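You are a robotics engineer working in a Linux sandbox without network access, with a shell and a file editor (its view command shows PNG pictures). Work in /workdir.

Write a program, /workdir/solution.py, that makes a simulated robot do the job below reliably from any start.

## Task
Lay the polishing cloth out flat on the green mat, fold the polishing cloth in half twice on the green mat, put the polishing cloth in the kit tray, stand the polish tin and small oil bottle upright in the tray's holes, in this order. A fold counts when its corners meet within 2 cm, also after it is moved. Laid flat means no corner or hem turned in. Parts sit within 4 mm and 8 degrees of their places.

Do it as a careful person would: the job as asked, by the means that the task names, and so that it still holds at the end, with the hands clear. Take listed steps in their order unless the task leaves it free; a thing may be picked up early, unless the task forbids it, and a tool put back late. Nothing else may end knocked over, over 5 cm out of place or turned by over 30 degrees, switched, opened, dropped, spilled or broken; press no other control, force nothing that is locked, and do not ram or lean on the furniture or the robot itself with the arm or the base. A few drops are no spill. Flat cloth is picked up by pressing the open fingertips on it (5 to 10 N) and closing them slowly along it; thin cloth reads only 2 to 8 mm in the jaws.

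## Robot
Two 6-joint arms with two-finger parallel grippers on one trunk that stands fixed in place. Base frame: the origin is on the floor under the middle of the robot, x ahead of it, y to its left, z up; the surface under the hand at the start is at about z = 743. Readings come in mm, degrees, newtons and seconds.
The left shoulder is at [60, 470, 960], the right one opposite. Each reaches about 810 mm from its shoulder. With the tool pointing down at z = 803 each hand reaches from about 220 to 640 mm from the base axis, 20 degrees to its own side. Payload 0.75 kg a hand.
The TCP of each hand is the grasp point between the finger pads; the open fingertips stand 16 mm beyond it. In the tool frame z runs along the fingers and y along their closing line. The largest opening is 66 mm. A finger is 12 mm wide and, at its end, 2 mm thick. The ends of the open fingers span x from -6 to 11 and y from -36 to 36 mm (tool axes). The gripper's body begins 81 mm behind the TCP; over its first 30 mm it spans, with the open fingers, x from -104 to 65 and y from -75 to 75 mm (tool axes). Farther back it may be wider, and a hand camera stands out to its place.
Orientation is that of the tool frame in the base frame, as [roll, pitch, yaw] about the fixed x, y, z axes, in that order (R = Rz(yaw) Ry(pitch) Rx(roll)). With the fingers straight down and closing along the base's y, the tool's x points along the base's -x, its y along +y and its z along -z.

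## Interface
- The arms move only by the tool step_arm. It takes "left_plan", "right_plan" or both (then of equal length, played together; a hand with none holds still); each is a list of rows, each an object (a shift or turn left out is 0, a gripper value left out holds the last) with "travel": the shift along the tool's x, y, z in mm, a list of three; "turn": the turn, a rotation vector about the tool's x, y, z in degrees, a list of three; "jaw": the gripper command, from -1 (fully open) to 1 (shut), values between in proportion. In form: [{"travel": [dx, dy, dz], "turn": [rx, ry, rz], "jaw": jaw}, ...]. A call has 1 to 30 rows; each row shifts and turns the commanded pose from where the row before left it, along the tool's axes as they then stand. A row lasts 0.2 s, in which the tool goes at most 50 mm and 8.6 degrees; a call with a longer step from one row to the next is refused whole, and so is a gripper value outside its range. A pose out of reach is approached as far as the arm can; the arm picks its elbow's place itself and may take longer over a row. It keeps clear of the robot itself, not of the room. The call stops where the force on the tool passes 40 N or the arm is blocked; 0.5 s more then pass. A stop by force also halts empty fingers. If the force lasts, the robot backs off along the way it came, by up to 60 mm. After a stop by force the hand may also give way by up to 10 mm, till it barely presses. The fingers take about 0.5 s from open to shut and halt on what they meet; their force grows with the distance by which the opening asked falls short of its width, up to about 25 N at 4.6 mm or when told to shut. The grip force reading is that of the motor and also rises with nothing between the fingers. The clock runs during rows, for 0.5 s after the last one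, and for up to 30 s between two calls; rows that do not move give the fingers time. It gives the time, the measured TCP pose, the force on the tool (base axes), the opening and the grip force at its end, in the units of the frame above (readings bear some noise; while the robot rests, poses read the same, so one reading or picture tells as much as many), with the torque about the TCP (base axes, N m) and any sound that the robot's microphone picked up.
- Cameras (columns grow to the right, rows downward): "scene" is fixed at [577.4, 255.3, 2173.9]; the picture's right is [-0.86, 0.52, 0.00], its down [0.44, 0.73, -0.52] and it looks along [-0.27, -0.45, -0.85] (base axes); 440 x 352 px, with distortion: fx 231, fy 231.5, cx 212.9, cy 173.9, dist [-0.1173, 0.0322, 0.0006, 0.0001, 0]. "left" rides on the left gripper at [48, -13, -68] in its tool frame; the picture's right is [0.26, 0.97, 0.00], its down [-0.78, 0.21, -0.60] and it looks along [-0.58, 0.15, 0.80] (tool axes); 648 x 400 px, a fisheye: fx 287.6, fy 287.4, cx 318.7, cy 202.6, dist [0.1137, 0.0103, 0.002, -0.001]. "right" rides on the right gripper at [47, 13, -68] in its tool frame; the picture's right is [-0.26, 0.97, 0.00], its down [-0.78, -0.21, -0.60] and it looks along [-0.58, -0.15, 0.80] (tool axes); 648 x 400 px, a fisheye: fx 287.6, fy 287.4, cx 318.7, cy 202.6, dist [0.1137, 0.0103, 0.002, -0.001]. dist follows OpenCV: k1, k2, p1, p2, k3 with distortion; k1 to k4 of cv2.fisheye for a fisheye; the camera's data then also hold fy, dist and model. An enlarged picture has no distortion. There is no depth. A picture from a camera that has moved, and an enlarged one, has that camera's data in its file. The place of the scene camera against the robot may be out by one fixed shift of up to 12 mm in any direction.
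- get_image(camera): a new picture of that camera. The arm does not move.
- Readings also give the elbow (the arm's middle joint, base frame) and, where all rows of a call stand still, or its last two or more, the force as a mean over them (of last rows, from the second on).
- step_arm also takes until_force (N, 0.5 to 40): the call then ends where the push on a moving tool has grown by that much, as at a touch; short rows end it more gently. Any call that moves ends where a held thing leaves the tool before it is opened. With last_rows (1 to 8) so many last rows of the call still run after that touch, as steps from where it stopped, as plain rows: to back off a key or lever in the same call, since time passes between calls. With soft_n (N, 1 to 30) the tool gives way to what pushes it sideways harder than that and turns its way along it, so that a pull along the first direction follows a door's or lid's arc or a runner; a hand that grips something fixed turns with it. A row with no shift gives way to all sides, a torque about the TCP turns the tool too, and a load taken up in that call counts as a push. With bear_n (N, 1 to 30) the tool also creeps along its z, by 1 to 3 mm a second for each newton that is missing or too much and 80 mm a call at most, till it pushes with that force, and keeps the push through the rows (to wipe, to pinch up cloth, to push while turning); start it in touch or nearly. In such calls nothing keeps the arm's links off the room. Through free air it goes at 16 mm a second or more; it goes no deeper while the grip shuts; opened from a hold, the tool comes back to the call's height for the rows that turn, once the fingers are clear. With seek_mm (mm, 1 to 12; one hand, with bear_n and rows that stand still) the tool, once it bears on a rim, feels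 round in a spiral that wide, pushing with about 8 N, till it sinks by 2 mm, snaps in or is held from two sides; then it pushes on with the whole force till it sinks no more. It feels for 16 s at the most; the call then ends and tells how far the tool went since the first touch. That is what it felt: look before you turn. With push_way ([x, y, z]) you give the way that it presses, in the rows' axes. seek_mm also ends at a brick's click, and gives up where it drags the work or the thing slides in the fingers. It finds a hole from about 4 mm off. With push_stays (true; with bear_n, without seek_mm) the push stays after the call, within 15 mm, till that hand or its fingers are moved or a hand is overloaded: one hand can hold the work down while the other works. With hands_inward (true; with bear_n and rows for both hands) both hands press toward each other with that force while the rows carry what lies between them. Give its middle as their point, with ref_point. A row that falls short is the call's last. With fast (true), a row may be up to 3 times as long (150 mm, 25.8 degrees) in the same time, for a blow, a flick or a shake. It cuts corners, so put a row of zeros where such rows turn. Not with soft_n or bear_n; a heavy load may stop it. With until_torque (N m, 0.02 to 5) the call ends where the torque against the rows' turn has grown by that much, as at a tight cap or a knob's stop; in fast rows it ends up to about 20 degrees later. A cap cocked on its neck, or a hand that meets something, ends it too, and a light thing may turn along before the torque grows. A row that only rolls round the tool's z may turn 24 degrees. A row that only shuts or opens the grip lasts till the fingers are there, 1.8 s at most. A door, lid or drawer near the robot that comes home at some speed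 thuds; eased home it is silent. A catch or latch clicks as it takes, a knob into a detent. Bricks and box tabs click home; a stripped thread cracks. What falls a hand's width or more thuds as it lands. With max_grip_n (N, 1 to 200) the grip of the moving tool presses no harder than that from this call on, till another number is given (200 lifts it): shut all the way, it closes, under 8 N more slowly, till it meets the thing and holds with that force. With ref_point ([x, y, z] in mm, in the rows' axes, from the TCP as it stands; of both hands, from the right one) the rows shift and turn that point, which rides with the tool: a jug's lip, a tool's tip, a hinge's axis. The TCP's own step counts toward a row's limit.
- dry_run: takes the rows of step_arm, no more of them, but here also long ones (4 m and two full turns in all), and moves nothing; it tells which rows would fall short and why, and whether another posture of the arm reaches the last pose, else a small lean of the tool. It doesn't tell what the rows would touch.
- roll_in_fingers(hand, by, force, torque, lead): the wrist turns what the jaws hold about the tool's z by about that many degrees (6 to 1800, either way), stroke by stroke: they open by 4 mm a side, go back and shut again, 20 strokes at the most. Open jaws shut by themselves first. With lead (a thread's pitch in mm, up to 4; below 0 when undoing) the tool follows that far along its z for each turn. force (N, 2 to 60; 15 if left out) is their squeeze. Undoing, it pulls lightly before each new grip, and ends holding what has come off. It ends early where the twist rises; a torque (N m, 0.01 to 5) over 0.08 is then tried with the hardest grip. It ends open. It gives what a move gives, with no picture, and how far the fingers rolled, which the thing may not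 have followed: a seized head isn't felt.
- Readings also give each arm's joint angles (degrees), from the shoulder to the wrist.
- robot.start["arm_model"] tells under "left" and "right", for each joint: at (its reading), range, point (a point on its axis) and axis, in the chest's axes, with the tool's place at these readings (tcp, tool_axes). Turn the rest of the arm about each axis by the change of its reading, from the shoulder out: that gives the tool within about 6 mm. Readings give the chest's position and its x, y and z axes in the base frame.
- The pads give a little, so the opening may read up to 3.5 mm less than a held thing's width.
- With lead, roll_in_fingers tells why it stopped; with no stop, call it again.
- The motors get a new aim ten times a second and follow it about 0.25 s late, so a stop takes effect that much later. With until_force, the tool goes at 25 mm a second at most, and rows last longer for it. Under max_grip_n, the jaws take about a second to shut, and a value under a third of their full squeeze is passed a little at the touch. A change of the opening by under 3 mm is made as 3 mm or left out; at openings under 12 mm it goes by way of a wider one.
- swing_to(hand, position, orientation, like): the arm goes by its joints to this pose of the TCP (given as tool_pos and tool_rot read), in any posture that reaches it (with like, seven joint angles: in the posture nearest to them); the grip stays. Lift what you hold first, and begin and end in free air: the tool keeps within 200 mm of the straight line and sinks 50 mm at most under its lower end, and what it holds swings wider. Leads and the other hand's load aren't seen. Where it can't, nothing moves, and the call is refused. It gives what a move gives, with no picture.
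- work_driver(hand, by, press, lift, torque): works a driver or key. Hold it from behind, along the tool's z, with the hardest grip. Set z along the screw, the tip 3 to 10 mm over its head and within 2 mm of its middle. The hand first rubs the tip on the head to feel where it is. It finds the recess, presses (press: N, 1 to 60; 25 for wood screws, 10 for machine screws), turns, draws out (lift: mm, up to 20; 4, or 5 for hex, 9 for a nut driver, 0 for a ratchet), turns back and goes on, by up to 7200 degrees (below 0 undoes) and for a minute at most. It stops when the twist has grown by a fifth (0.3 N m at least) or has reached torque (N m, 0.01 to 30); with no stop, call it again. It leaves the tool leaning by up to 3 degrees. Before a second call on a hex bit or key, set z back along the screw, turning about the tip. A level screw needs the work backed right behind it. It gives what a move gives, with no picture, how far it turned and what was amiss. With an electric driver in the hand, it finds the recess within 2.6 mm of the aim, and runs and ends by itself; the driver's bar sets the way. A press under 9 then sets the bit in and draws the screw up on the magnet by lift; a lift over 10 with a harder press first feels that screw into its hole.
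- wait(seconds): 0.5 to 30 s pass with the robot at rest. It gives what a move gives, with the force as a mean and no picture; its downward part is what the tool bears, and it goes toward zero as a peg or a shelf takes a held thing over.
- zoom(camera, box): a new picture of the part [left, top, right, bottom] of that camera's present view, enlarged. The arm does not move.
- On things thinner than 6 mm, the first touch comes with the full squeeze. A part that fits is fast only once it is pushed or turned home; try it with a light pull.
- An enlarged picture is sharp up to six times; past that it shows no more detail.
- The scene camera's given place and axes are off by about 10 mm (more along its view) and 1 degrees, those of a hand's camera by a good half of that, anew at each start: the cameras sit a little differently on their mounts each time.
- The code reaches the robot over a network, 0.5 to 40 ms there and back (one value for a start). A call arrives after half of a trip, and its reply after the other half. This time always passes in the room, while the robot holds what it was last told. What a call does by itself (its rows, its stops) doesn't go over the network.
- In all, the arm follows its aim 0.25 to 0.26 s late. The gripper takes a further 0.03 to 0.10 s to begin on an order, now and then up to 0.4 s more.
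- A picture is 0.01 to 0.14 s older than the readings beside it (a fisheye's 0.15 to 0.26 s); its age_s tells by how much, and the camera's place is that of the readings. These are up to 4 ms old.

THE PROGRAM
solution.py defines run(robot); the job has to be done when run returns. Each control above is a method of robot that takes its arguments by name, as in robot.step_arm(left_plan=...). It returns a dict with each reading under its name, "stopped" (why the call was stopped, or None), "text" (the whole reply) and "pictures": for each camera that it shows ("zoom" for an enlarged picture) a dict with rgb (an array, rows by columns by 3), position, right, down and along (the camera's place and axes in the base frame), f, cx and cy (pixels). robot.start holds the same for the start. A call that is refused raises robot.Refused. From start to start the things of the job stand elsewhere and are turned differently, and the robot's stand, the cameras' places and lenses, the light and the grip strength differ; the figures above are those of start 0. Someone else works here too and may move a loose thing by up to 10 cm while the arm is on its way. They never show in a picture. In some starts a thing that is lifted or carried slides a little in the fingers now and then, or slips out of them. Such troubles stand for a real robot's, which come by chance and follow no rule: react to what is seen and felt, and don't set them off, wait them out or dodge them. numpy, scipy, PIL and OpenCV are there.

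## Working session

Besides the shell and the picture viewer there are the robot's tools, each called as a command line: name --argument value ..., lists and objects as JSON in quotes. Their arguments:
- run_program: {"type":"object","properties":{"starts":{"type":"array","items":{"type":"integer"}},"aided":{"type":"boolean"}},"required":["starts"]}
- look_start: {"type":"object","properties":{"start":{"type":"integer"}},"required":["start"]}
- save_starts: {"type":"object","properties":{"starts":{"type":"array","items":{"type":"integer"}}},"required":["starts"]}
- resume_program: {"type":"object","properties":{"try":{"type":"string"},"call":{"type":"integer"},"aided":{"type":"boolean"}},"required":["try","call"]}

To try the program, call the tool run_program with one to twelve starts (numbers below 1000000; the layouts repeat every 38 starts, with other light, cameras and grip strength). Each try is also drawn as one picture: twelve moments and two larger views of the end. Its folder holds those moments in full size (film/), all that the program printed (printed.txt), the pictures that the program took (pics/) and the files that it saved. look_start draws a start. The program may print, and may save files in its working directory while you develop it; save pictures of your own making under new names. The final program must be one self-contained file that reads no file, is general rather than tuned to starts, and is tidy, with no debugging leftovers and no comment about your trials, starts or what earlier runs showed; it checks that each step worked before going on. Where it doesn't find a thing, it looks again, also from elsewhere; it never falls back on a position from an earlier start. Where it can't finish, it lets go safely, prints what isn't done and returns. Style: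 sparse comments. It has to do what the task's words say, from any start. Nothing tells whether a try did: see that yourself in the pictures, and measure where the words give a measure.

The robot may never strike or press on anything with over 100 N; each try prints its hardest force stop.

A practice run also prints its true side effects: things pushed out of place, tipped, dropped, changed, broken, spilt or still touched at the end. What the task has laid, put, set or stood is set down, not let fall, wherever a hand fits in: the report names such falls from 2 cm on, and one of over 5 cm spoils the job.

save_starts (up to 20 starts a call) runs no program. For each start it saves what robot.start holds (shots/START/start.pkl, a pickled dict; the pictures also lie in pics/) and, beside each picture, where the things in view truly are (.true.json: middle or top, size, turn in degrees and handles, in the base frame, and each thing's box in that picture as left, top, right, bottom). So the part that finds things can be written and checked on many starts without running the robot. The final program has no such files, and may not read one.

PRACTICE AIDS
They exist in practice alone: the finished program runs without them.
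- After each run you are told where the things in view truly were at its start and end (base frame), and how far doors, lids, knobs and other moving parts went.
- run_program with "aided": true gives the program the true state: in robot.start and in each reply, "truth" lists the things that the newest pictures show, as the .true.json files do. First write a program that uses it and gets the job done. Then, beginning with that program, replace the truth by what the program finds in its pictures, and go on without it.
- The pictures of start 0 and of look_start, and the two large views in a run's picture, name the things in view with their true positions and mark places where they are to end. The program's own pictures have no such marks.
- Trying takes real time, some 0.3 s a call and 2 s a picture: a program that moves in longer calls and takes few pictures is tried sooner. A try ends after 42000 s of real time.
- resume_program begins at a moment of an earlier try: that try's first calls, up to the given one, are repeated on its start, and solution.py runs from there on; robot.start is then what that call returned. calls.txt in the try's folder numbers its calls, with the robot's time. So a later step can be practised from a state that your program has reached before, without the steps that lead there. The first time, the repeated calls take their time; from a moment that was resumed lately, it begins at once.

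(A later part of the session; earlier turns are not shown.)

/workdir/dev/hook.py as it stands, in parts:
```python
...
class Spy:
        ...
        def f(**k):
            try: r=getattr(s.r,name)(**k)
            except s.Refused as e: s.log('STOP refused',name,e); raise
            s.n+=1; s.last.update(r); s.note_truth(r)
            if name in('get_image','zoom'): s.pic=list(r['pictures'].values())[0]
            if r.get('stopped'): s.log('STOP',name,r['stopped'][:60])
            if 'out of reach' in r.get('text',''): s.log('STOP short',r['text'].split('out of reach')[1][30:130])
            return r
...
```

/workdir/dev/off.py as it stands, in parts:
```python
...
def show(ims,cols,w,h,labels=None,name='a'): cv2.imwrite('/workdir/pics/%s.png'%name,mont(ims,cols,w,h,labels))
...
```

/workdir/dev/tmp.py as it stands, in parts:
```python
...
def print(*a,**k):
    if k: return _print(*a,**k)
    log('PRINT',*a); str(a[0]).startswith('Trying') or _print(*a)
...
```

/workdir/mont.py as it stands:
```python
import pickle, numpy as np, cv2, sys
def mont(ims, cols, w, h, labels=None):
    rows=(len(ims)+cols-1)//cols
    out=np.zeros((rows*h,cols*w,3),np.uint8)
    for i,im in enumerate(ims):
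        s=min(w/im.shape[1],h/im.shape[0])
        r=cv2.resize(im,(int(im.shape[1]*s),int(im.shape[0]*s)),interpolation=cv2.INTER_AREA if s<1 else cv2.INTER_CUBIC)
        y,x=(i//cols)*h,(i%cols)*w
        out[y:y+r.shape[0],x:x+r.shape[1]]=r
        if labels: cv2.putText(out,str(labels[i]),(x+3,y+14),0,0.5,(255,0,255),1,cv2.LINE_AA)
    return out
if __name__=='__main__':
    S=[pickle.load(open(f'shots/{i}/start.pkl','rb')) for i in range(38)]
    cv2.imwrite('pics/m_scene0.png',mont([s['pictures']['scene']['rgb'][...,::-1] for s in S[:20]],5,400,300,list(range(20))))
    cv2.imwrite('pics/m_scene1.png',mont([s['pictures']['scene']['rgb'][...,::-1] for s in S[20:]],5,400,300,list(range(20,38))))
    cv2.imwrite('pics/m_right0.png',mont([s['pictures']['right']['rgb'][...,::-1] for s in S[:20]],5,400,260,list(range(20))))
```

```bash
cd /workdir/dev; python3 t157.py 191
```

```text
191_150 flat@176 n2 u0.63 S12 (28 V28)@205 <Stopped: the polishing clo@205> END@206 t317 r954
191_151 flat@174 n2 u0.53 S6 (10 V10)@203 {328/324 m1} {280/276 m-1 g5.0,4.1} P[-7 3 5 -1|4 -4 -1 1|3 8]M13 (17 V17)@248 T[-6 2 4 0|3 -2 1 -1|4 10]M10 (11 V11)@279 seated seated END@402 t614 r1650
191_152 <the cloth slipped, or an a@83> <the cloth slipped, or an a@124> flat@168 n2 u0.57 S7 (11 V7)@193 {325/325 m-1} {267/267 m-9 g5.1,4.2} P[5 11 -5 -11|-9 -13 10 12|1 9]M33 (37 V34)@240 <Stopped: the polishing clo@240> END@241 t366 r1349
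191_153 flat@209 n2 u0.52 S8 (12 V12)@234 {326/326 m2} {297/317 m-6 g4.8,7.0} P[-41 -45 45 42|-4 -8 -18 31|1 1]M95 (50 V50)@289 <Stopped: the polishing clo@289> END@290 t470 r1623
191_154 <no clear way for the arms@180> flat@280 n5 u0.50 S3 (13 V13)@305 {326/325 m1} {281/297 m-1 g4.5,4.2} P[-9 6 7 -5|4 0 -6 3|11 12]M22 (23 V23)@349 <Stopped: the polishing clo@349> END@350 t548 r2015
191_155 flat@153 n1 u0.57 S5 (11 V8)@178 {325/323 m1} {280/293 m-1 g6.4,4.5} P[-5 11 7 -13|3 -9 -5 11|15 5]M32 (31 V30)@222 <Stopped: the polishing clo@222> END@223 t342 r1142
191_156 flat@171 n2 u0.65 S6 (9 V7)@196 {325/323 m-0} {277/274 m4 g10.4,4.3} P[12 -3 -1 -7|-8 -13 9 12|8 9]M28 (31 V28)@240 <Stopped: the polishing clo@240> END@241 t366 r1365
191_157 flat@145 n2 u0.73 S7 (14 V7)@170 {328/323 m-0} {278/282 m7 g6.1,4.6} P[-42 3 28 11|4 7 -15 3|1 6]M72 (37 V36)@218 <Stopped: the polishing clo@218> END@219 t330 r1045
191_158 flat@232 n3 u0.62 S10 (12 V12)@257 {322/323 m1} {275/293 m1 g4.9,4.5} P[-11 6 8 -3|5 -2 -1 -3|11 19]M22 (19 V19)@301 T[-8 5 6 -2|5 -2 0 -4|14 21]M21 (20 V13)@332 seated seated END@426 t670 r2084
191_159 flat@126 n1 u0.61 S5 (11 V11)@151 {326/328 m-1} {305/326 m-5 g3.9,4.8} P[-51 -53 51 54|27 21 -32 -16|2 5]M118 (38 V25)@196 <Stopped: the polishing clo@196> END@197 t315 r1009
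```

```bash
cd /workdir/dev; cat > t182.py <<'E'
from off import *
fs=sorted(f for r in sys.argv[1:] for f in glob.glob('../runs/%s*/fin*.png'%r))
n=6 if len(fs)>8 else 4
show([cv2.imread(f) for f in fs],n,1560//n,1230//n,[f.split('/')[2].replace('start','')+f.split('/')[-1][7:-4] for f in fs])
E
python3 t182.py 191_; for s in 151 152 153 154 155 156 157 158 159; do echo "$s $(sed -n '/RIDGE/,/RIDGE/p' ../runs/191_start$s/log.txt | grep -E "\] (jaws|STOP|pinch)" | python3 -c "
import sys,re
for l in sys.stdin:
    if 'STOP' in l: print('*'+l.split('STOP')[1][:0],end=' ')
    elif 'pinch' in l: print('P',re.findall(r'\(.[lr]., (.*?)\)',l),end=' ')
    else: print('/'.join(re.findall(r'\]\), ([\d.]+), [\d.]+\)',l)),end=' ')
")"; done
```

```text
151 3.6 P ['[-69, -25, 5], 1, 42'] 35.6 5.0 43.7 4.1/5.0 
152 3.3 P ['[-127, -22, 5], 0, 42'] 35.7 4.8 43.8 * 4.2/5.1 
153 3.5 * 30.1 2.6 P ['[-22, -41, 5], 0, 42'] 35.5 9.0 44.2 4.8/7.0 
154 1.8 P ['[-74, 12, 5], 0, 42'] 35.8 3.8 43.8 4.5/4.2 
155 2.9 P ['[-67, -60, 5], 0, 42'] 36.5 3.8 43.8 6.4/4.5 
156 3.2 P ['[-134, -23, 5], 0, 42'] 35.6 5.0 43.9 4.3/10.4 
157 1.9 P ['[-127, -24, 5], 0, 42'] 35.7 4.6 44.5 4.6/6.1 
158 2.0 P ['[-69, -62, 5], 1, 42'] 35.8 4.1 43.9 4.9/4.5 
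159 2.4 P ['[-21, 27, 5], 0, 42'] 36.3 9.3 44.4 4.8/3.9 
```

View /workdir/pics/a.png

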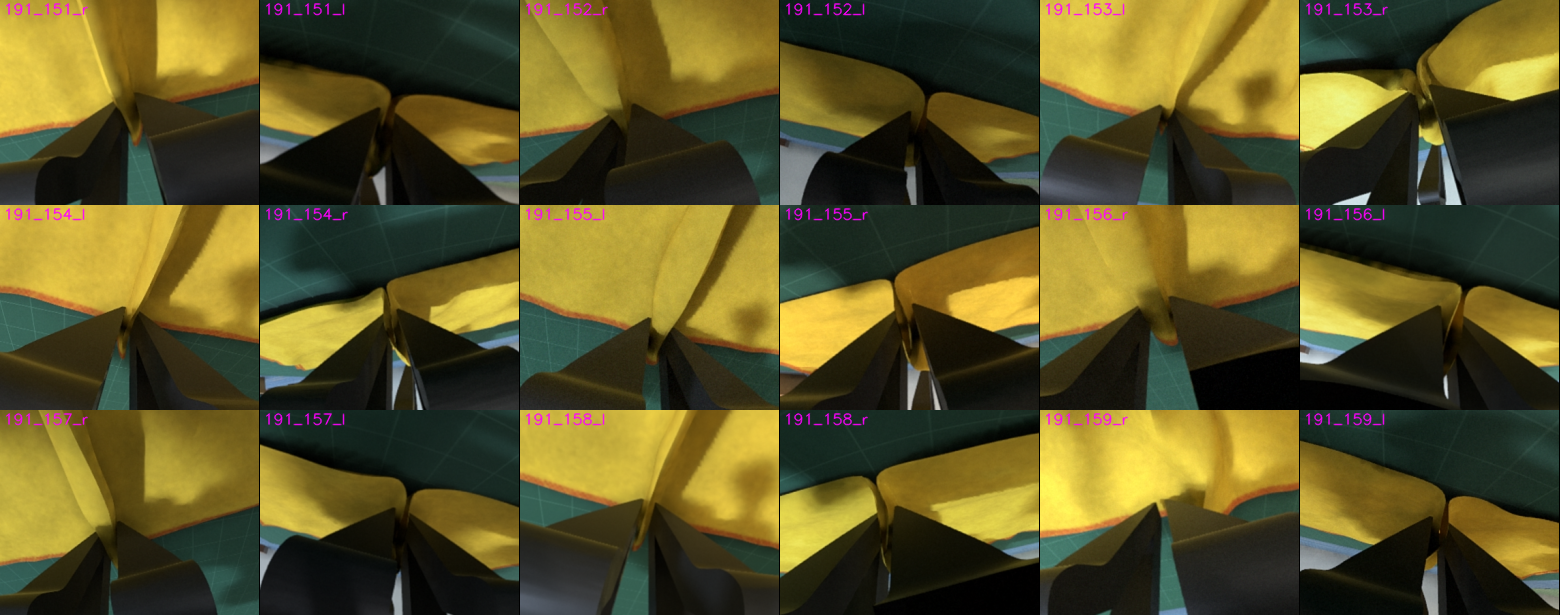

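```bash
cd /workdir; wc -l src/*; cat src/f_cloth.py
```

```text
   152 src/a_geometry.py
   189 src/b_arm.py
   172 src/c_view.py
   373 src/d_rig.py
   238 src/e_clothsight.py
   539 src/f_cloth.py
   115 src/g_kitsight.py
   186 src/h_kit.py
    39 src/i_job.py
  2003 total
# ---------------------------------------------------------------- handling the cloth

# a pinch: how far its middle lies inside the edge, the jaws' gap, and the force on the mat
Bite = collections.namedtuple("Bite", "depth gap press")
HEM = Bite(2.5, 20.0, 7.0)
TOP_LAYER = Bite(20.0, 30.0, 4.0)
FIRST_CREASE = Bite(13.0, 30.0, 3.5)
SECOND_CREASE = Bite(15.0, 30.0, 10.0)
ALL_LAYERS = Bite(3.0, 32.0, 4.0)
# a fold: the bearing from the lower half to the upper, the hands' tilts and pinch, how far the cloth hangs below
# them, the place and bearing with which it ends, the sides where corners meet, and the length that its bend takes up
Fold = collections.namedtuple("Fold", "lengthwise tilts bite hang centre turn sides bend leeway")


def bar_poses(rows, grips):
    """Poses of hands that hold the ends of a line; rows: x, y, z, bearing, length, pitch."""
    rows = np.reshape(rows, (-1, 6))
    turns = rot_z(rows[:, 3]) @ turn_about(0, rows[:, 5])
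    return {hand: frame(rows[:, :3] + SIDE[hand] * rows[:, 4:5] / 2 * turns[:, :, 0], turns @ grips[hand])
            for hand in HANDS}


class ClothWork:
    """Looks at the cloth, spreads it, folds it and packs it."""

    TRIES = 16
    # how far the hands lean when they draw the cloth along, with the fingertips leading
    PITCH = -35
    # how far the hand rolls to get one finger under the folded cloth
    ROLL = 30
    # the gap that holds four layers without squeezing the inner ones out
    HOLD = 4.5
    # how far from a corner its hem is pinched
    EAR = 28.0
    # the skew left in the open cloth, since the bottom layer falls back a little in the second fold
    BIAS = 4.0
    # the way of a crease that is laid down with all layers trailing taut: distance to go and height, in hangs
    DESCENT = [(1.57, 1.22), (1.55, 1.02), (1.15, 0.89), (0.87, 0.79), (0.48, 0.55), (0.23, 0.34), (0.07, 0.14), (0, 0)]

    def __init__(self, rig):
        self.rig = rig
        self.arms = rig.arms
        self.extent = box_of((0, 0), MAT_HALF - 40)
        self.side = 1 if rig.front[1] > 0 else -1
        self.place = self.best_place()
        strip = np.clip(rig.front + [-5, -42 * self.side], [100, 175] - MAT_HALF, MAT_HALF - [100, 175])
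        self.folds = (Fold(0, (6, -6), FIRST_CREASE, 150, strip, 0, (1, -1), 4, 4),
                      Fold(90 * self.side, 24 * self.side + np.array([18, -18]), SECOND_CREASE, 135,
                           rig.front + [10, -35 * self.side], 20 * self.side, (self.side,), 14, 0))
        self.bite = HEM

    def survey(self):
        """The cloth as both hands see it."""
        rig = self.rig
        for spare in (2, 1, 0):
            poses = {hand: arm.home for hand, arm in self.arms.items()}
            for hand in ("right", "left", "right"):
                pose = rig.lookout(hand, self.extent, partner=poses[OTHER[hand]])
                poses[hand] = poses[hand] if pose is None else pose
            rig.swing(poses, dict.fromkeys(HANDS, FULL_GAP))
            views = {hand: rig.look(hand) for hand in HANDS}
            centre = self.extent.mean(0)
            sheets = {hand: ClothMap(view, centre) for hand, view in views.items()}
            if min(sheet.area for sheet in sheets.values()) < 3000:
                self.extent = box_of(centre / 2, MAT_HALF + 60)
                continue
            aimed, self.extent = self.extent, hull_of(Patch(list(sheets.values())).ring, 15)
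            missed = max(rig.hidden(hand, poses[hand][None], self.extent, self.arms[OTHER[hand]].goal) for hand in HANDS)
            if missed == 0 or norm(hull_of(aimed, 0) - self.extent).mean() < 25 or not spare:
                return Patch([ClothMap(rig.zoom(hand, views[hand], hull_of(sheet.points(), 25)), centre)
                              for hand, sheet in sheets.items()])
        raise Failure("the polishing cloth was not found")

    def pinch_options(self, hand, point, inward, turn=0.0, tilt=None, roll=1.5):
        """The poses for a pinch at a point with the jaws closing along inward, and their costs.

        The wrist is to have room for a turn afterwards. With a tilt asked for, the jaws keep square to the edge.
        The roll raises the inner finger."""
        arm, yaw = self.arms[hand], bearing(inward) - 90
        skew, leeway = (30, 45) if tilt is None else (0, 15)
        flips, skews, tilts = (a.ravel() for a in np.meshgrid([1, -1], np.arange(-skew, skew + 1, 10), np.arange(-42, 43, 6)))
        yaws = yaw + 90 * (1 - flips) + skews
        points = point + 4 * np.sign(tilts)[:, None] * heading(yaws)
        poses = frame(np.c_[points, 1 + 6 * np.abs(np.sin(np.radians(tilts)))],
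                      rot_vec(at(roll * heading(yaw), 0)) @ rot_z(yaws) @ rot_y(180 - tilts))
        twists = wrap(yaws - arm.outward(point)) + np.c_[[0, turn + arm.outward(point) + SIDE[hand] * 55]]
        spare = arm.high[1] - arm.solve(poses)[:, 1]
        costs = ((flips * tilts - (tilt or 0)) / leeway) ** 2 + (skews / 35) ** 2 + ((twists / 160) ** 8).sum(0)
        costs += (np.maximum(12 - spare, 0) / 16) ** 2
        ok = self.rig.clear_above(hand, poses) & (spare > 1.5)
        return poses[ok], costs[ok]

    def best_option(self, aims):
        """The cost and the poses of the best pinch by one hand or both; no poses if there is none."""
        poses, costs = zip(*(self.pinch_options(hand, *aim) for hand, aim in aims.items()))
        total = sum(np.ix_(*costs))
        picks = np.unravel_index(np.argsort(total, None)[:3000], total.shape)
        ok = np.ones(len(picks[0]), bool)
        if len(aims) == 2:
            ok = self.rig.apart({hand: self.arms[hand].solve(T)[i] for hand, T, i in zip(aims, poses, picks)}) > 10
        if not ok.any():
            return np.inf, None
        best = tuple(i[np.argmax(ok)] for i in picks)
        return total[best], {hand: T[i] for hand, T, i in zip(aims, poses, best)}

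    def pinch(self, poses, edges, ways, bite):
        """Presses the open fingertips on hems and closes them, so that each hand holds some cloth.

        Each hand has a point of its edge and the way inward, or a corner and also the way along the hem.
        A hand that fails tries again with a deeper bite."""
        rig, empty, gap = self.rig, dict(poses), bite.gap

        def above(height):
            return {hand: shifted(T, height * UP) for hand, T in empty.items()}

        rig.withdraw([hand for hand in HANDS if hand not in poses])
        rig.swing(above(65), dict.fromkeys(poses, gap))
        for deeper, roll in ((0, 0), (1, 3), (3, -3), (5, 1)):
            gap += deeper
            for hand, pose in empty.items():
                edge, inward = self.find_edge(hand, edges[hand], ways[hand]), ways[hand][0]
                options = frame(pose[:3, 3] + at(edge - edges[hand] + deeper / 2 * inward, 0),
                                rot_vec(at(-roll * perp(inward), 0)) @ pose[:3, :3] @ rot_y([0, 4, -4, 8, -8]))
                margins = self.arms[hand].margin(shifted(options, at(4 * inward, 0)))
                if margins.max() < -1:
                    raise Failure("a hem was out of reach")
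                empty[hand], edges[hand] = options[np.argmax(np.minimum(margins, 2))], edge
            rig.move(above(16), 70, dict.fromkeys(empty, gap), rest=1, close=True)
            rig.trim(empty)
            self.scoop(empty, ways, bite._replace(gap=gap))
            empty = {hand: T for hand, T in empty.items() if self.arms[hand].gap < 0.9}
            if not empty:
                break
            rig.move({hand: shifted(self.arms[hand].target, -12 * UP) for hand in empty}, 50, close=True)
            rig.jaws(empty, [14, gap])
            rig.move({hand: [above(12)[hand], above(55)[hand]] for hand in empty}, 80, close=True)
        if empty or not self.holding(poses):
            raise Failure("the fingers did not take the cloth")

    def scoop(self, poses, ways, bite):
        """Closes the jaws on the mat and lifts the hands a little; across an edge the inner finger all but stands still."""
        rig, share, gap, press = self.rig, np.arange(1, 13) / 12, bite.gap, bite.press
        strides = {hand: gap * T[:3, 1] * [0.4, 0.4, 0.5] * np.round(T[:2, 1] @ ways[hand][0]) for hand, T in poses.items()}
        rig.move(poses, 30, close=True)
        rig.bear(poses, press)
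        if np.any(list(strides.values())):
            rig.follow({hand: self.arms[hand].solve(np.array([shifted(T, k * strides[hand]) for k in share]))
                        for hand, T in poses.items()}, dict.fromkeys(poses, gap * (1 - share[1::2].repeat(2))), press)
        rig.jaws(poses, [0] * 4, [press, press, press, 0])
        rig.move({hand: shifted(T, strides[hand] + 20 * UP) for hand, T in poses.items()}, 60, close=True)

    def rub(self, ways, gaps):
        """Presses the fingertips on the cloth and takes them through these poses and gaps."""
        rig = self.rig

        def above(height, row=0):
            return {hand: shifted(way[row], height * UP) for hand, way in ways.items()}

        rig.swing(above(50), dict.fromkeys(ways, gaps[0]))
        rig.move(above(16), 70, rest=1, close=True)
        rig.trim(ways)
        rig.move(above(0), 30, close=True)
        rig.bear(ways, 5)
        rig.follow({hand: self.arms[hand].solve(way) for hand, way in ways.items()}, dict.fromkeys(ways, gaps), 5)
        rig.move(above(50, -1), 70, close=True)

    def stroke(self, poses, ends, inwards):
        """Pins the cloth with the inner fingertips, smooths it out with the outer ones, and presses these on the ends."""
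        ways, gaps, rolls = {}, np.r_[10:65:6, 64, 64, 64, 64], np.r_[8:3.2:10j, 3.2, 0.5, 0.5, 0.5]
        for hand, T in poses.items():
            sense = np.sign(T[:2, 1] @ inwards[hand])
            turns = rot_vec(np.outer(sense * rolls, at(perp(T[:2, 1]), 0))) @ T[:3, :3]
            pin = at(ends[hand] + sense * (gaps[-1] + 7) * T[:2, 1], T[2, 3])
            ways[hand] = frame(pin - sense * 0.55 * gaps[:, None] * turns[:, :, 1], turns)
        self.rub(ways, gaps)

    def stretch(self, patch):
        """Draws the ends of the open cloth's shorter diagonal apart, and toward their places on the mat."""
        skew = patch.skew + self.BIAS * self.side
        corners = dict(zip(HANDS, sorted(patch.corners[int(skew > 0)::2], key=lambda corner: -corner[1])))
        gain, aims, slides = abs(skew) / 2 + 4.3, {}, {}
        limit = 30 * (self.misfits(patch)[1] > 0.7)
        for hand, corner in corners.items():
            half = (corner - corners[OTHER[hand]]) / 2
            slides[hand] = np.clip(self.place + norm(half) * unit(np.sign(half)) - corner, -limit, limit) + gain * unit(half)
            aims[hand] = corner - 45 * unit(half) + slides[hand] / 2, perp(unit(half))
        _, poses = self.best_option(aims)
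        if poses:
            self.rub({hand: np.array([shifted(T, at(share * slides[hand], 0)) for share in np.r_[-0.5:0.5:7j, 0.5]])
                      for hand, T in poses.items()}, np.full(8, 20))

    def smooth(self, corners, ways):
        """Strokes out the kinks that pinches leave beside corners."""
        for ear, slant in ((self.EAR, 0), (7, 0.6)):
            ends = {hand: corners[hand] + ear * ways[hand][1] for hand in corners}
            inwards = {hand: unit([1, slant] @ ways[hand]) for hand in corners}
            _, poses = self.best_option({hand: (ends[hand] + 56 * inwards[hand], inwards[hand]) for hand in corners})
            if poses:
                self.stroke(poses, ends, inwards)

    def find_edge(self, hand, guess, ways):
        """The hem or corner below a hand, where its own camera shows it; else the guess."""
        sheet = ClothMap(self.rig.look(hand), guess)
        corner = sheet.corner(guess, ways, 20) if len(ways) == 2 else None
        guess = guess if corner is None else corner
        return guess + (sheet.border(guess + 24 * sum(ways[1:]), ways[0], 20) or 0) * ways[0]

    def holding(self, hands=HANDS):
        return all(0.3 < self.arms[hand].gap < 15 for hand in hands)

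    def carry(self, ways, speed, ease=True):
        """Takes the hands, with the cloth in them, along their ideal ways."""
        poses = self.rig.steer(ways)
        for _ in range(5):
            stop = self.rig.move(poses, speed, ease=ease)
            # the robot also reports a loss where cloth merely settles in the jaws
            if "left the tool" not in stop or not self.holding(ways):
                break
            done = np.argmin(sum(norm((T - self.arms[hand].pose)[:, :3, 3]) for hand, T in poses.items()))
            poses = {hand: T[done:] for hand, T in poses.items()}
        if stop or not self.holding(ways):
            raise Failure("the cloth slipped, or an arm was stopped")

    def attempt(self, step, *arguments):
        """Runs a step and leaves the hands free, whatever comes of it; tells whether it worked."""
        try:
            step(*arguments)
            return True
        except Failure as failure:
            print("Trying again:", failure)
            return False
        finally:
            self.let_down()

    def let_down(self):
        """Draws what the hands still hold out on the mat, and frees them."""
        holders = [hand for hand in HANDS if self.holding([hand])]
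        shut = [hand for hand in HANDS if hand not in holders and self.arms[hand].gap < 15]
        if shut:
            self.rig.jaws(shut, [HEM.gap])
        if holders:
            points = np.array([self.arms[hand].target[:3, 3] for hand in holders])
            middle = points.mean(0)
            end = self.place + [np.ptp(points[:, 0]) / 2 - 90, 170 * np.mean([SIDE[hand] for hand in holders])]
            shift = at((end - middle[:2]) * min(middle[2] / 250, 1), 15 - middle[2])
            with contextlib.suppress(Failure):
                self.rig.withdraw([hand for hand in HANDS if hand not in holders and middle[2] > 50])
            with contextlib.suppress(Failure):
                self.carry({hand: shifted(self.arms[hand].target, shift) for hand in holders}, 120)
            self.release(holders, -np.eye(2)[0] * (middle[2] > 50))
        if holders or shut:
            self.extent = box_of((0, 0), MAT_HALF - 40)

    def release(self, hands, onward):
        """Opens the jaws, keeping the lower fingertip at its height, and draws them off the cloth."""
        rig = self.rig
        poses = {hand: self.arms[hand].target for hand in hands}
        gaps = np.array([14, 20, 26, 26, 26])
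        rig.follow({hand: self.arms[hand].solve(np.array([shifted(T, at(onward * gap / 5, 1 + gap / 2 * abs(T[2, 1]))) for gap in gaps]))
                    for hand, T in poses.items()}, dict.fromkeys(hands, gaps))
        rig.move(rig.steer({hand: [shifted(self.arms[hand].target, at(26 * onward, z)) for z in (3, 60)] for hand in hands}), 70, close=True)
< truncated lines 273-297 >
...rst, last, length, worth = spots.runs()
            ease = {hand: spots.fresh(shunned) * np.interp(norm(spots.points - arm.root), [590, 660, 715], [1, 0.85, 0])
                    for hand, arm in self.arms.items()}
            for sense, ends in ((1, (first, last)), (-1, (last, first)))[int(flip):]:
                turns = wrap(90 - bearing(spots.points[ends[0]] - spots.points[ends[1]]))
                score = worth * ease["left"][ends[0]] * ease["right"][ends[1]] * np.interp(np.abs(turns), [0, 95, 120], [1, 0.85, 0])
                for _ in range(5):
                    k = np.argmax(score)
                    holds = {hand: spots.hold(i[k], sense * SIDE[hand]) for hand, i in zip(HANDS, ends)}
                    choices.append((score[k], sense, holds, length[k]))
                    score = score * (np.abs(first - first[k]) + np.abs(last - last[k]) > 8)
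        return [choice[1:] for choice in sorted(choices, key=lambda choice: -choice[0]) if choice[0] > 0.02]

    def hem_pinch(self, choices, bite):
        """The pinch of the first stretch of hem that is within reach, how the hands sit on it, and its length."""
        for sense, holds, length in choices:
            edges, ways = ({hand: hold[k] for hand, hold in holds.items()} for k in (0, 1))
            yaws = {hand: bearing(sense * perp(ways[hand][0])) for hand in HANDS}
            cost, poses = self.best_option({
                hand: (edges[hand] + [bite.depth, self.EAR][:len(ways[hand])] @ ways[hand], ways[hand][0], wrap(90 - yaw))
                for hand, yaw in yaws.items()})
            if cost < 2.5:
                return (poses, edges, ways, bite), {hand: rot_z(-yaws[hand]) @ T[:3, :3] for hand, T in poses.items()}, length
        return None

    def lay_out(self, pinch, grips, length):
        """Hangs the cloth by a hem, draws that taut, and lays the cloth down toward the robot."""
        self.pinch(*pinch)
        end = self.place - [CLOTH / 2 - 16, 0]
        first, span = self.bar, max(min(length, 270) - 20, self.bar[4] - 10)
        aside = max(abs(end[1] - arm.root[1]) for arm in self.arms.values()) - span / 2
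        reach = np.sqrt(np.interp(span, [120, 250], [720, 755]) ** 2 - aside ** 2)
        start = np.array([min(end[0] + 410, self.arms["left"].root[0] + reach), end[1]])
        top = np.r_[start, CLOTH + 35, 90, span, 0]
        share = np.linspace(0, 1, 9)[1:, None] ** [1.8, 1, 0.7, 1, 1, 1]
        self.carry(bar_poses(first + share * (top - first), grips), 150)
        taut = span
        while span < taut + 10 and span < 400:
            span += 22
            self.carry(bar_poses([*top[:4], span, 0], grips), 60, False)
            taut = norm((self.arms["left"].pose - self.arms["right"].pose)[:3, 3])
        hang = np.hypot(CLOTH, CLOTH - min(taut + 20, CLOTH)) + max(taut - CLOTH, 0) / 2
        way = [(start[0] - 5, min(hang + 5, top[2]), 0), (start[0] - 100, hang - 45, 0), (end[0] + 55, 32, -35), (end[0], 11, -35)]
        self.carry(bar_poses([(x, end[1], z, 90, taut + 2, pitch) for x, z, pitch in way], grips), 110)
        self.release(HANDS, np.array([-1.0, 0.0]))
        self.extent = box_of(self.place, [CLOTH / 2 + 15] * 2)

    def corner_pinch(self, views, shunned):
        """The best pinch by one hand, at a corner if there is one."""
        choices = []
        for spots, (hand, arm) in itertools.product(views, self.arms.items()):
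            score = (0.02 + spots.grade) * (0.3 + ndimage.maximum_filter1d(spots.corner, 11, mode="wrap"))
            score *= spots.fresh(shunned) * np.interp(norm(spots.points - arm.root), [400, 590, 700], [1, 0.9, 0])
            for i in np.argsort(-score)[:12:4]:
                _, poses = self.best_option({hand: (spots.points[i] + HEM.depth * spots.inward[i], spots.inward[i])})
                if poses:
                    choices.append((score[i], hand, poses[hand], spots.points[i], spots.inward[[i]]))
        if not choices:
            raise Failure("the polishing cloth is out of reach")
        return max(choices, key=lambda choice: choice[0])[1:]

    def trail(self, hand, pose, edge, ways, bite):
        """Hangs the cloth from one hand and draws it out along the mat, to bring other hems to light."""
        arm = self.arms[hand]
        self.pinch({hand: pose}, {hand: edge}, {hand: ways}, bite)
        points = [at(edge, 250), at(arm.root + 700 * unit(self.place + [40, 0] - arm.root), 440),
                  at(self.place + [-90, SIDE[hand] * 150], 75)]
        self.carry({hand: [hand_pose(p, arm.outward(p)) for p in points]}, 150)

    def turn_out(self, patch):
        """Pushes up a corner that lies turned in."""
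        k = np.argmax(patch.blunt)
        inward = unit(patch.centre - patch.corners[k])
        end = patch.corners[k] + (1.4 * patch.stray - 33) * inward
        hand = HANDS[int(inward[1] > 0)]
        _, poses = self.best_option({hand: (end + 36 * inward, inward)})
        if poses:
            self.rig.withdraw([OTHER[hand]])
            self.stroke(poses, {hand: end}, {hand: inward})

    def neaten(self, patch):
        """Smooths the corners of the open cloth and pulls it square; returns it as it then lies."""
        if patch.stray > 22:
            self.attempt(self.turn_out, patch)
        for way in (heading(0), heading(180)):
            self.attempt(self.smooth, *patch.hem_ends(way))
        for _ in range(5):
            if max(self.misfits(patch)) > 1:
                self.attempt(self.stretch, patch)
            patch = self.survey()
            if max(self.misfits(patch)) < 1 or patch.unevenness > 1.5:
                break
        return patch

    def misfits(self, patch):
        """Two numbers that are below 1 if the open cloth lies square, and in its place."""
        return abs(patch.skew + self.BIAS * self.side) / 4.5, (np.abs(patch.corners - self.place).max() - CLOTH / 2) / 24

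    def spread(self):
        """Works the cloth till it lies flat on the mat."""
        shunned, areas = [], []
        for attempt in range(self.TRIES):
            patch = self.survey()
            is_open = patch.area > 0.93 * CLOTH ** 2 and patch.unevenness < 4.5
            if is_open and patch.blunt.max() < max(patch.stray, 12) and not patch.turned_under:
                patch = self.neaten(patch)
            flat = patch.unevenness < min(1 + 0.06 * attempt, 1.3)
            if flat and (np.abs(patch.ring) < MAT_HALF + 3).all():
                return patch
            views = [Spots(*patch.sheets), Spots(*patch.sheets[::-1])]
            choices = self.hem_holds(views, shunned, False)
            if patch.turned_under:
                corners, ways = patch.hem_ends(heading(0))
                choices.insert(0, (-1, {hand: (corners[hand], ways[hand]) for hand in HANDS}, CLOTH - 2 * self.EAR))
            elif is_open and not flat:
                choices = self.hem_holds(views, shunned, True) + choices
            areas.append(patch.area / CLOTH ** 2)
            stuck = len(areas) > 2 and max(areas[-2:]) < min(areas[-3] + 0.04, 0.75)
            plan = None if stuck else self.hem_pinch(choices, self.bite)
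            if plan is None:
                plan = self.corner_pinch(views, shunned)
                self.attempt(self.trail, *plan, HEM)
                areas, shunned = [], [*shunned, plan[2]]
            elif self.attempt(self.lay_out, *plan):
                shunned = []
            else:
                areas, shunned = [], [*shunned, *plan[0][1].values()]
            self.bite = HEM
        raise Failure("the polishing cloth could not be laid flat")

    def take_crease(self, patch, fold):
        """Pinches the cloth at both ends of the crease to be; returns how the hands sit on it."""
        side = np.argmax(patch.inward @ heading(fold.lengthwise))
        lengthwise = perp(unit(patch.inward[side - 1] - patch.inward[side - 3]))
        edges, ways = ({hand: values[side - 2 + SIDE[hand]] for hand in HANDS}
                       for values in (patch.middles, patch.inward[:, None]))
        _, poses = self.best_option({hand: (edges[hand] + fold.bite.depth * ways[hand][0], lengthwise, fold.turn - fold.lengthwise, tilt, 0)
                                     for hand, tilt in zip(HANDS, fold.tilts)})
        if not poses:
            raise Failure("the middle of the cloth is out of reach")
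        (self.take_ridge if fold.bite is SECOND_CREASE else self.pinch)(poses, edges, ways, fold.bite)
        return {hand: rot_z(-self.bar[3]) @ T[:3, :3] for hand, T in poses.items()}

    def take_ridge(self, poses, edges, ways, bite):
        """Works a ridge across doubled cloth from its crease on, and takes that lightly at both ends.

        Pinched on the flat, the lower layer would stay behind at the hems."""
        rig, (near, far) = self.rig, HANDS[::self.side]
        self.pinch({near: poses[near]}, edges, ways, bite)
        points = {near: self.arms[near].target[:2, 3], far: poses[far][:2, 3]}

        def above(hand, farther, height):
            return frame(at(points[hand] + farther * ways[near][0], height), poses[hand][:3, :3])

        for way, gaps in (([(0, 40)], [14, 30, 36]), ([(50, 30), (50, 7)], [self.HOLD] * 3), ([(50, 32)], [14, 30, 44])):
            rig.move({near: [above(near, *place) for place in way]}, 55, close=True)
            rig.jaws([near], gaps)
        rig.move({near: [above(near, -6, 32), above(near, -6, 14)]}, 60, close=True)
        rig.swing({far: above(far, -6, 85)}, {far: 56})
        if rig.move({far: above(far, -6, 14)}, 55, close=True):
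            raise Failure("an arm was stopped above the cloth")
        rig.jaws(HANDS, [30, 15, *[self.HOLD] * 3])

    def lay_fold(self, grips, fold):
        """Lifts the crease till the halves hang side by side, and lays them down; returns the cloth as it then lies."""
        first = self.bar
        rows = [(*fold.centre + (CLOTH / 4 + 3 + (short - 1) * fold.hang) * heading(fold.turn), 11 + rise * (fold.hang - 11),
                 90 + fold.turn, first[4] + 1, self.PITCH) for short, rise in self.DESCENT]
        for row in ((*first[:2], fold.hang + 35, *first[3:]), rows[0]):
            self.carry(bar_poses(row, grips), 90)
            self.rig.pause(1.0)
        self.carry(bar_poses(rows[1:], grips), 60)
        self.release(HANDS, -1.5 * heading(fold.turn))
        self.extent = box_of(fold.centre, np.abs(rot_z(fold.turn)[:2, :2]) @ [CLOTH / 4, first[4] / 2] + 30)
        self.bite = TOP_LAYER
        return self.survey()

    def fold_twice(self, patch, limit):
        """Folds the open cloth in half twice; returns it as it then lies."""
        for fold in self.folds:
            patch = self.lay_fold(self.take_crease(patch, fold), fold)
            if patch.disorder(heading(fold.turn), fold.sides, fold.bend) > limit + fold.leeway:
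                raise Failure("the corners of a fold did not meet")
        return patch

    def take_packet(self, hand, patch):
        """Pinches the folded cloth at its last crease; returns the way into it and how the hand sits on it."""
        side = np.argmax(patch.inward[:, 0])
        edge, inward = patch.middles[side], patch.inward[side]
        _, poses = self.best_option({hand: (edge + ALL_LAYERS.depth * inward, inward, 90, 0, self.ROLL)})
        if not poses:
            raise Failure("the folded cloth is out of reach")
        pose = shifted(poses[hand], ALL_LAYERS.gap / 2 * abs(poses[hand][2, 1]) * UP)
        self.pinch({hand: pose}, {hand: edge}, {hand: inward[None]}, ALL_LAYERS)
        return inward, rot_z(-bearing(-inward)) @ self.arms[hand].target[:3, :3]

    def pack(self, patch, tray):
        """Draws the folded cloth by the middle of its last crease over the tray's rim into the well."""
        rig, well = self.rig, apply(tray, WELL)[:2]
        hand = rig.nearer(well)
        inward, grip = self.take_packet(hand, patch)
        across = tray[:2, 1] * np.sign(tray[:2, 1] @ (well - patch.centre))
        bends = np.array([patch.centre, patch.centre - 70 * inward, well - 0.85 * norm(well - patch.centre) * across, well - 120 * across, well])
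        track = BPoly(bends[:, None], [0, 1])
        share = np.linspace(0, 1, 12)[1:]
        ahead = unit(track(share, 1))
        points = track(share) + (CLOTH / 4 - 23) * ahead
        runs, marks = (points - points[-1]) @ across, [-450, -255, -175, -60, 0]
        heights = np.interp(runs, marks, [30, 57, 105, 100, TRAY_FLOOR + 16])
        # with the fingertips leading, the layers stay equally taut
        pitches = np.interp(runs, marks, [-15, *[self.PITCH] * 3, -15])
        with rig.touching("tray"):
            try:
                self.carry({hand: frame(np.c_[points, heights], rot_z(bearing(ahead)) @ rot_y(pitches) @ grip)}, 120)
            finally:
                self.release([hand], 0.4 * across)

    def in_tray(self, tray):
        """The cloth as it lies in the tray, or None."""
        well = apply(tray, WELL)
        hand = self.rig.nearer(well)
        self.rig.withdraw([OTHER[hand]])
        view = self.rig.inspect(hand, box_of(well, WELL_HALF))
        if view is None:
            raise Failure("the tray could not be looked into")
        sheet = ClothMap(view, well)
        return Patch([sheet]) if (outside_well(tray, sheet.points()) < 0).sum() > 3000 else None

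    def check_packed(self, tray, limit):
        """Makes sure that the cloth lies within the well and that its corners still meet."""
        patch, well, fold = self.in_tray(tray), apply(tray, WELL), self.folds[-1]
        if patch is None or outside_well(tray, patch.ring).max() > 5:
            raise Failure("the cloth did not come to lie in the tray")
        way = unit(fold.centre - well[:2])
        box = box_of(patch.open_corner(way, self.side)[0], [30, 30])
        views = [self.rig.inspect(self.rig.nearer(well), box, 28, turn) for turn in (-45, 45)]
        if None in views or Patch([*patch.sheets, *(ClothMap(view, well) for view in views)]).disorder(way, fold.sides) > limit + 1:
            raise Failure("the folds came apart on the way into the tray")

    def unpack(self, tray):
        """If the cloth lies in the tray, takes it out again by its top layer."""
        for share in (0.55, 0.3, 0.0, 0.7):
            patch = self.in_tray(tray)
            if patch is None:
                return
            corner = np.argmax(patch.hemmed + np.roll(patch.hemmed, 1))
            point = patch.centre + share * (patch.corners[corner] - patch.centre)
            inside = np.clip((apply(np.linalg.inv(tray), at(point, 0)) - WELL)[:2], 50 - WELL_HALF, WELL_HALF - 50)
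            point = apply(tray, WELL + at(inside, TRAY_FLOOR + 5))
            hand = self.rig.nearer(point)
            yaw = self.arms[hand].outward(point)
            with self.rig.touching("tray"):
                self.attempt(self.trail, hand, hand_pose(point, yaw), point[:2], heading([yaw + 90]), TOP_LAYER)
            self.bite = HEM
```

```bash
cd /workdir; cat src/i_job.py; cat dev/e70.py; cat dev/x53.py; cat build.sh exp.sh
```

```text
# ---------------------------------------------------------------- the job

ROUNDS = 8


def stow_cloth(cloth, kit):
    """Spreads, folds and packs the cloth, and begins anew whenever a check fails."""

    def one_round(limit):
        cloth.unpack(kit.tray)
        patch = cloth.fold_twice(cloth.spread(), limit)
        kit.locate_tray()
        cloth.pack(patch, kit.tray)
        cloth.check_packed(kit.tray, limit)

    # the corners' distance is seen to a few millimetres, and later rounds get the benefit of that doubt
    for limit in np.linspace(20, 23, ROUNDS):
        if cloth.attempt(one_round, limit):
            return
    raise Failure("the polishing cloth would not stay neatly folded")


def run(robot):
    rig = Rig(robot)
    open_steps = ["fold the polishing cloth and put it in the tray", *(f"stand the {part.name} in its hole" for part in PARTS)]
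    try:
        rig.calibrate()
        kit = KitWork(rig)
        kit.locate(*PARTS)
        kit.locate_tray()
        stow_cloth(ClothWork(rig), kit)
        open_steps.pop(0)
        for part in PARTS:
            kit.stow(part)
            open_steps.pop(0)
    except (Failure, robot.Refused) as failure:
        print(f"Stopped: {failure}. Not done: {'; '.join(open_steps)}.")
    with contextlib.suppress(Failure, robot.Refused):
        rig.withdraw()
LOUD=False; ST={}
_run=run; _ri=Rig.__init__; _sp,_lf,_cp,_pk,_di,_lt=ClothWork.spread,ClothWork.lay_fold,ClothWork.check_packed,ClothWork.pack,Patch.disorder,KitWork.locate_tray
def ri(s,r): _ri(s,r); SPY.rig=s
def aided(): return 'truth' in SPY.start
def sp(s):
    log('SPREAD'); P=_sp(s)
    if aided(): s.L=flat_layers(s,SPY.truth())
    checkpoint(s.rig,'flat',P=P,**ST); return P
def lf(s,g,f):
    P=_lf(s,g,f); tag='packet' if f.turn else 'strip'
    if aided(): rec(s,s.L,tag,f.turn)
    checkpoint(s.rig,tag,P=P,L=getattr(s,'L',None),**ST); return P
def pk(s,*a): return _pk(s,*a)
def cp(s,*a):
    if aided(): rec(s,s.L,'tray',90)
    try: _cp(s,*a)
    finally: checkpoint(s.rig,'packed',P=LASTP[0],**ST)
LASTP=[None]
def di(s,way,sides,bend=None):
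    LASTP[0]=s; r=_di(s,way,sides,bend); log('disorder','%.0f V%.0f'%(r,max(s.mismatch(way,k,bend) for k in sides)),s.sides.round(),s.blunt.round()); return r
def lt(s): _lt(s); ST['tray']=s.tray
Rig.__init__=ri; ClothWork.spread,ClothWork.lay_fold,ClothWork.check_packed,ClothWork.pack,Patch.disorder,KitWork.locate_tray=sp,lf,cp,pk,di,lt
_print=print
def print(*a,**k):
    if k: return _print(*a,**k)
    log('PRINT',*a); str(a[0]).startswith('Trying') or _print(*a)
_sv=ClothWork.survey
def sv(s):
    if SPY.n>LIMIT and traceback.extract_stack()[-2].name=='spread': raise Failure('enough')
    return _sv(s)
ClothWork.survey=sv
LIMIT=300; ROUNDS=1
_tr2=ClothWork.take_ridge
def tr2(W,*a):
    def note(tag):
        near,far=HANDS[::W.side]; SPY.get_image(camera='scene'); D=SPY.truth()[W.L]; log('RIDGE','%.0f/%.0f m%.0f g%.1f,%.1f'%(norm(D[0]-D[3]),norm(D[1]-D[2]),W.side*(D[:,1].mean()-a[0][far][1,3]),W.arms[far].gap,W.arms[near].gap))
    aided() and note(0); _tr2(W,*a)
    if aided():
        note(1)
        for h in HANDS[::-W.side]: cv2.imwrite('fin%04d_%s.png'%(SPY.n,h[0]),W.rig.look(h,False).rgb[:300,130:510,::-1])
ClothWork.take_ridge=tr2
@guarded
def run(robot):
    global SNAP,SPY
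    SNAP=False; SPY=Spy(robot); _run(SPY); log('END')
def profile(W,P,tag=''):
    rig=W.rig; far=HANDS[int(W.side>0)]; rig.withdraw([OTHER[far]])
    c,ways=P.open_corner(heading(0),W.side); e=c-75*ways[0]
    for slant in (72,66,60):
        v=peek(rig,far,e,bearing(-ways[1]),slant,170,90)
        if v:
            u=v.project(np.array([at(c+25*ways[0],0),at(c-175*ways[0],0),at(e,45),at(e+15*ways[1],0)])); a=np.maximum(u.min(0),0).astype(int); b=u.max(0).astype(int)
            cv2.imwrite('peek%s.png'%tag,v.rgb[a[1]:b[1],a[0]:b[0],::-1]); return
def fm(v): return ' '.join('%3d'%round(x) for x in v)
def flat_layers(W,F):
    far=np.argsort(F[:,0])[2:]; near=np.argsort(F[:,0])[:2]; A,B=far[np.argsort(-F[far,1])],near[np.argsort(-F[near,1])]; i=int(W.side>0); return [A[i],B[i],B[1-i],A[1-i]]
def rec(W,L,tag,turn):
    rig=W.rig; SPY.get_image(camera='scene'); D=SPY.truth()[L]; M=norm(D[:,None]-D).max(); z=D[:,2].copy(); D=D-rig.arms[HANDS[int(W.side>0)]].pose[:3,3]; a=D[:,:2]@heading(turn); b=-W.side*(D[:,:2]@heading(turn+90))
    if tag!='hang': a-=a.mean(); b-=b.mean()
    else: z=-D[:,2]
    s='%-5s %s | %s | %s M%.0f %s'%(tag,fm(a),fm(b),fm(z),M,gaps_() if tag=='hang' else ''); LOUD and print(s); log("REC",s)
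LOUD=True
#!/bin/bash
# joins the parts into dev/full.py
cd /workdir
python3 - <<'P'
import glob
open('dev/full.py','w').write('\n\n'.join(open(f).read() for f in sorted(glob.glob('src/*.py'))))
P
python3 -m py_compile dev/full.py
#!/bin/bash
# exp.sh file: solution.py = parts + hooks + experiment
cd /workdir; ./build.sh && cat dev/full.py dev/hook.py $1 > solution.py && python3 -m py_compile solution.py
```

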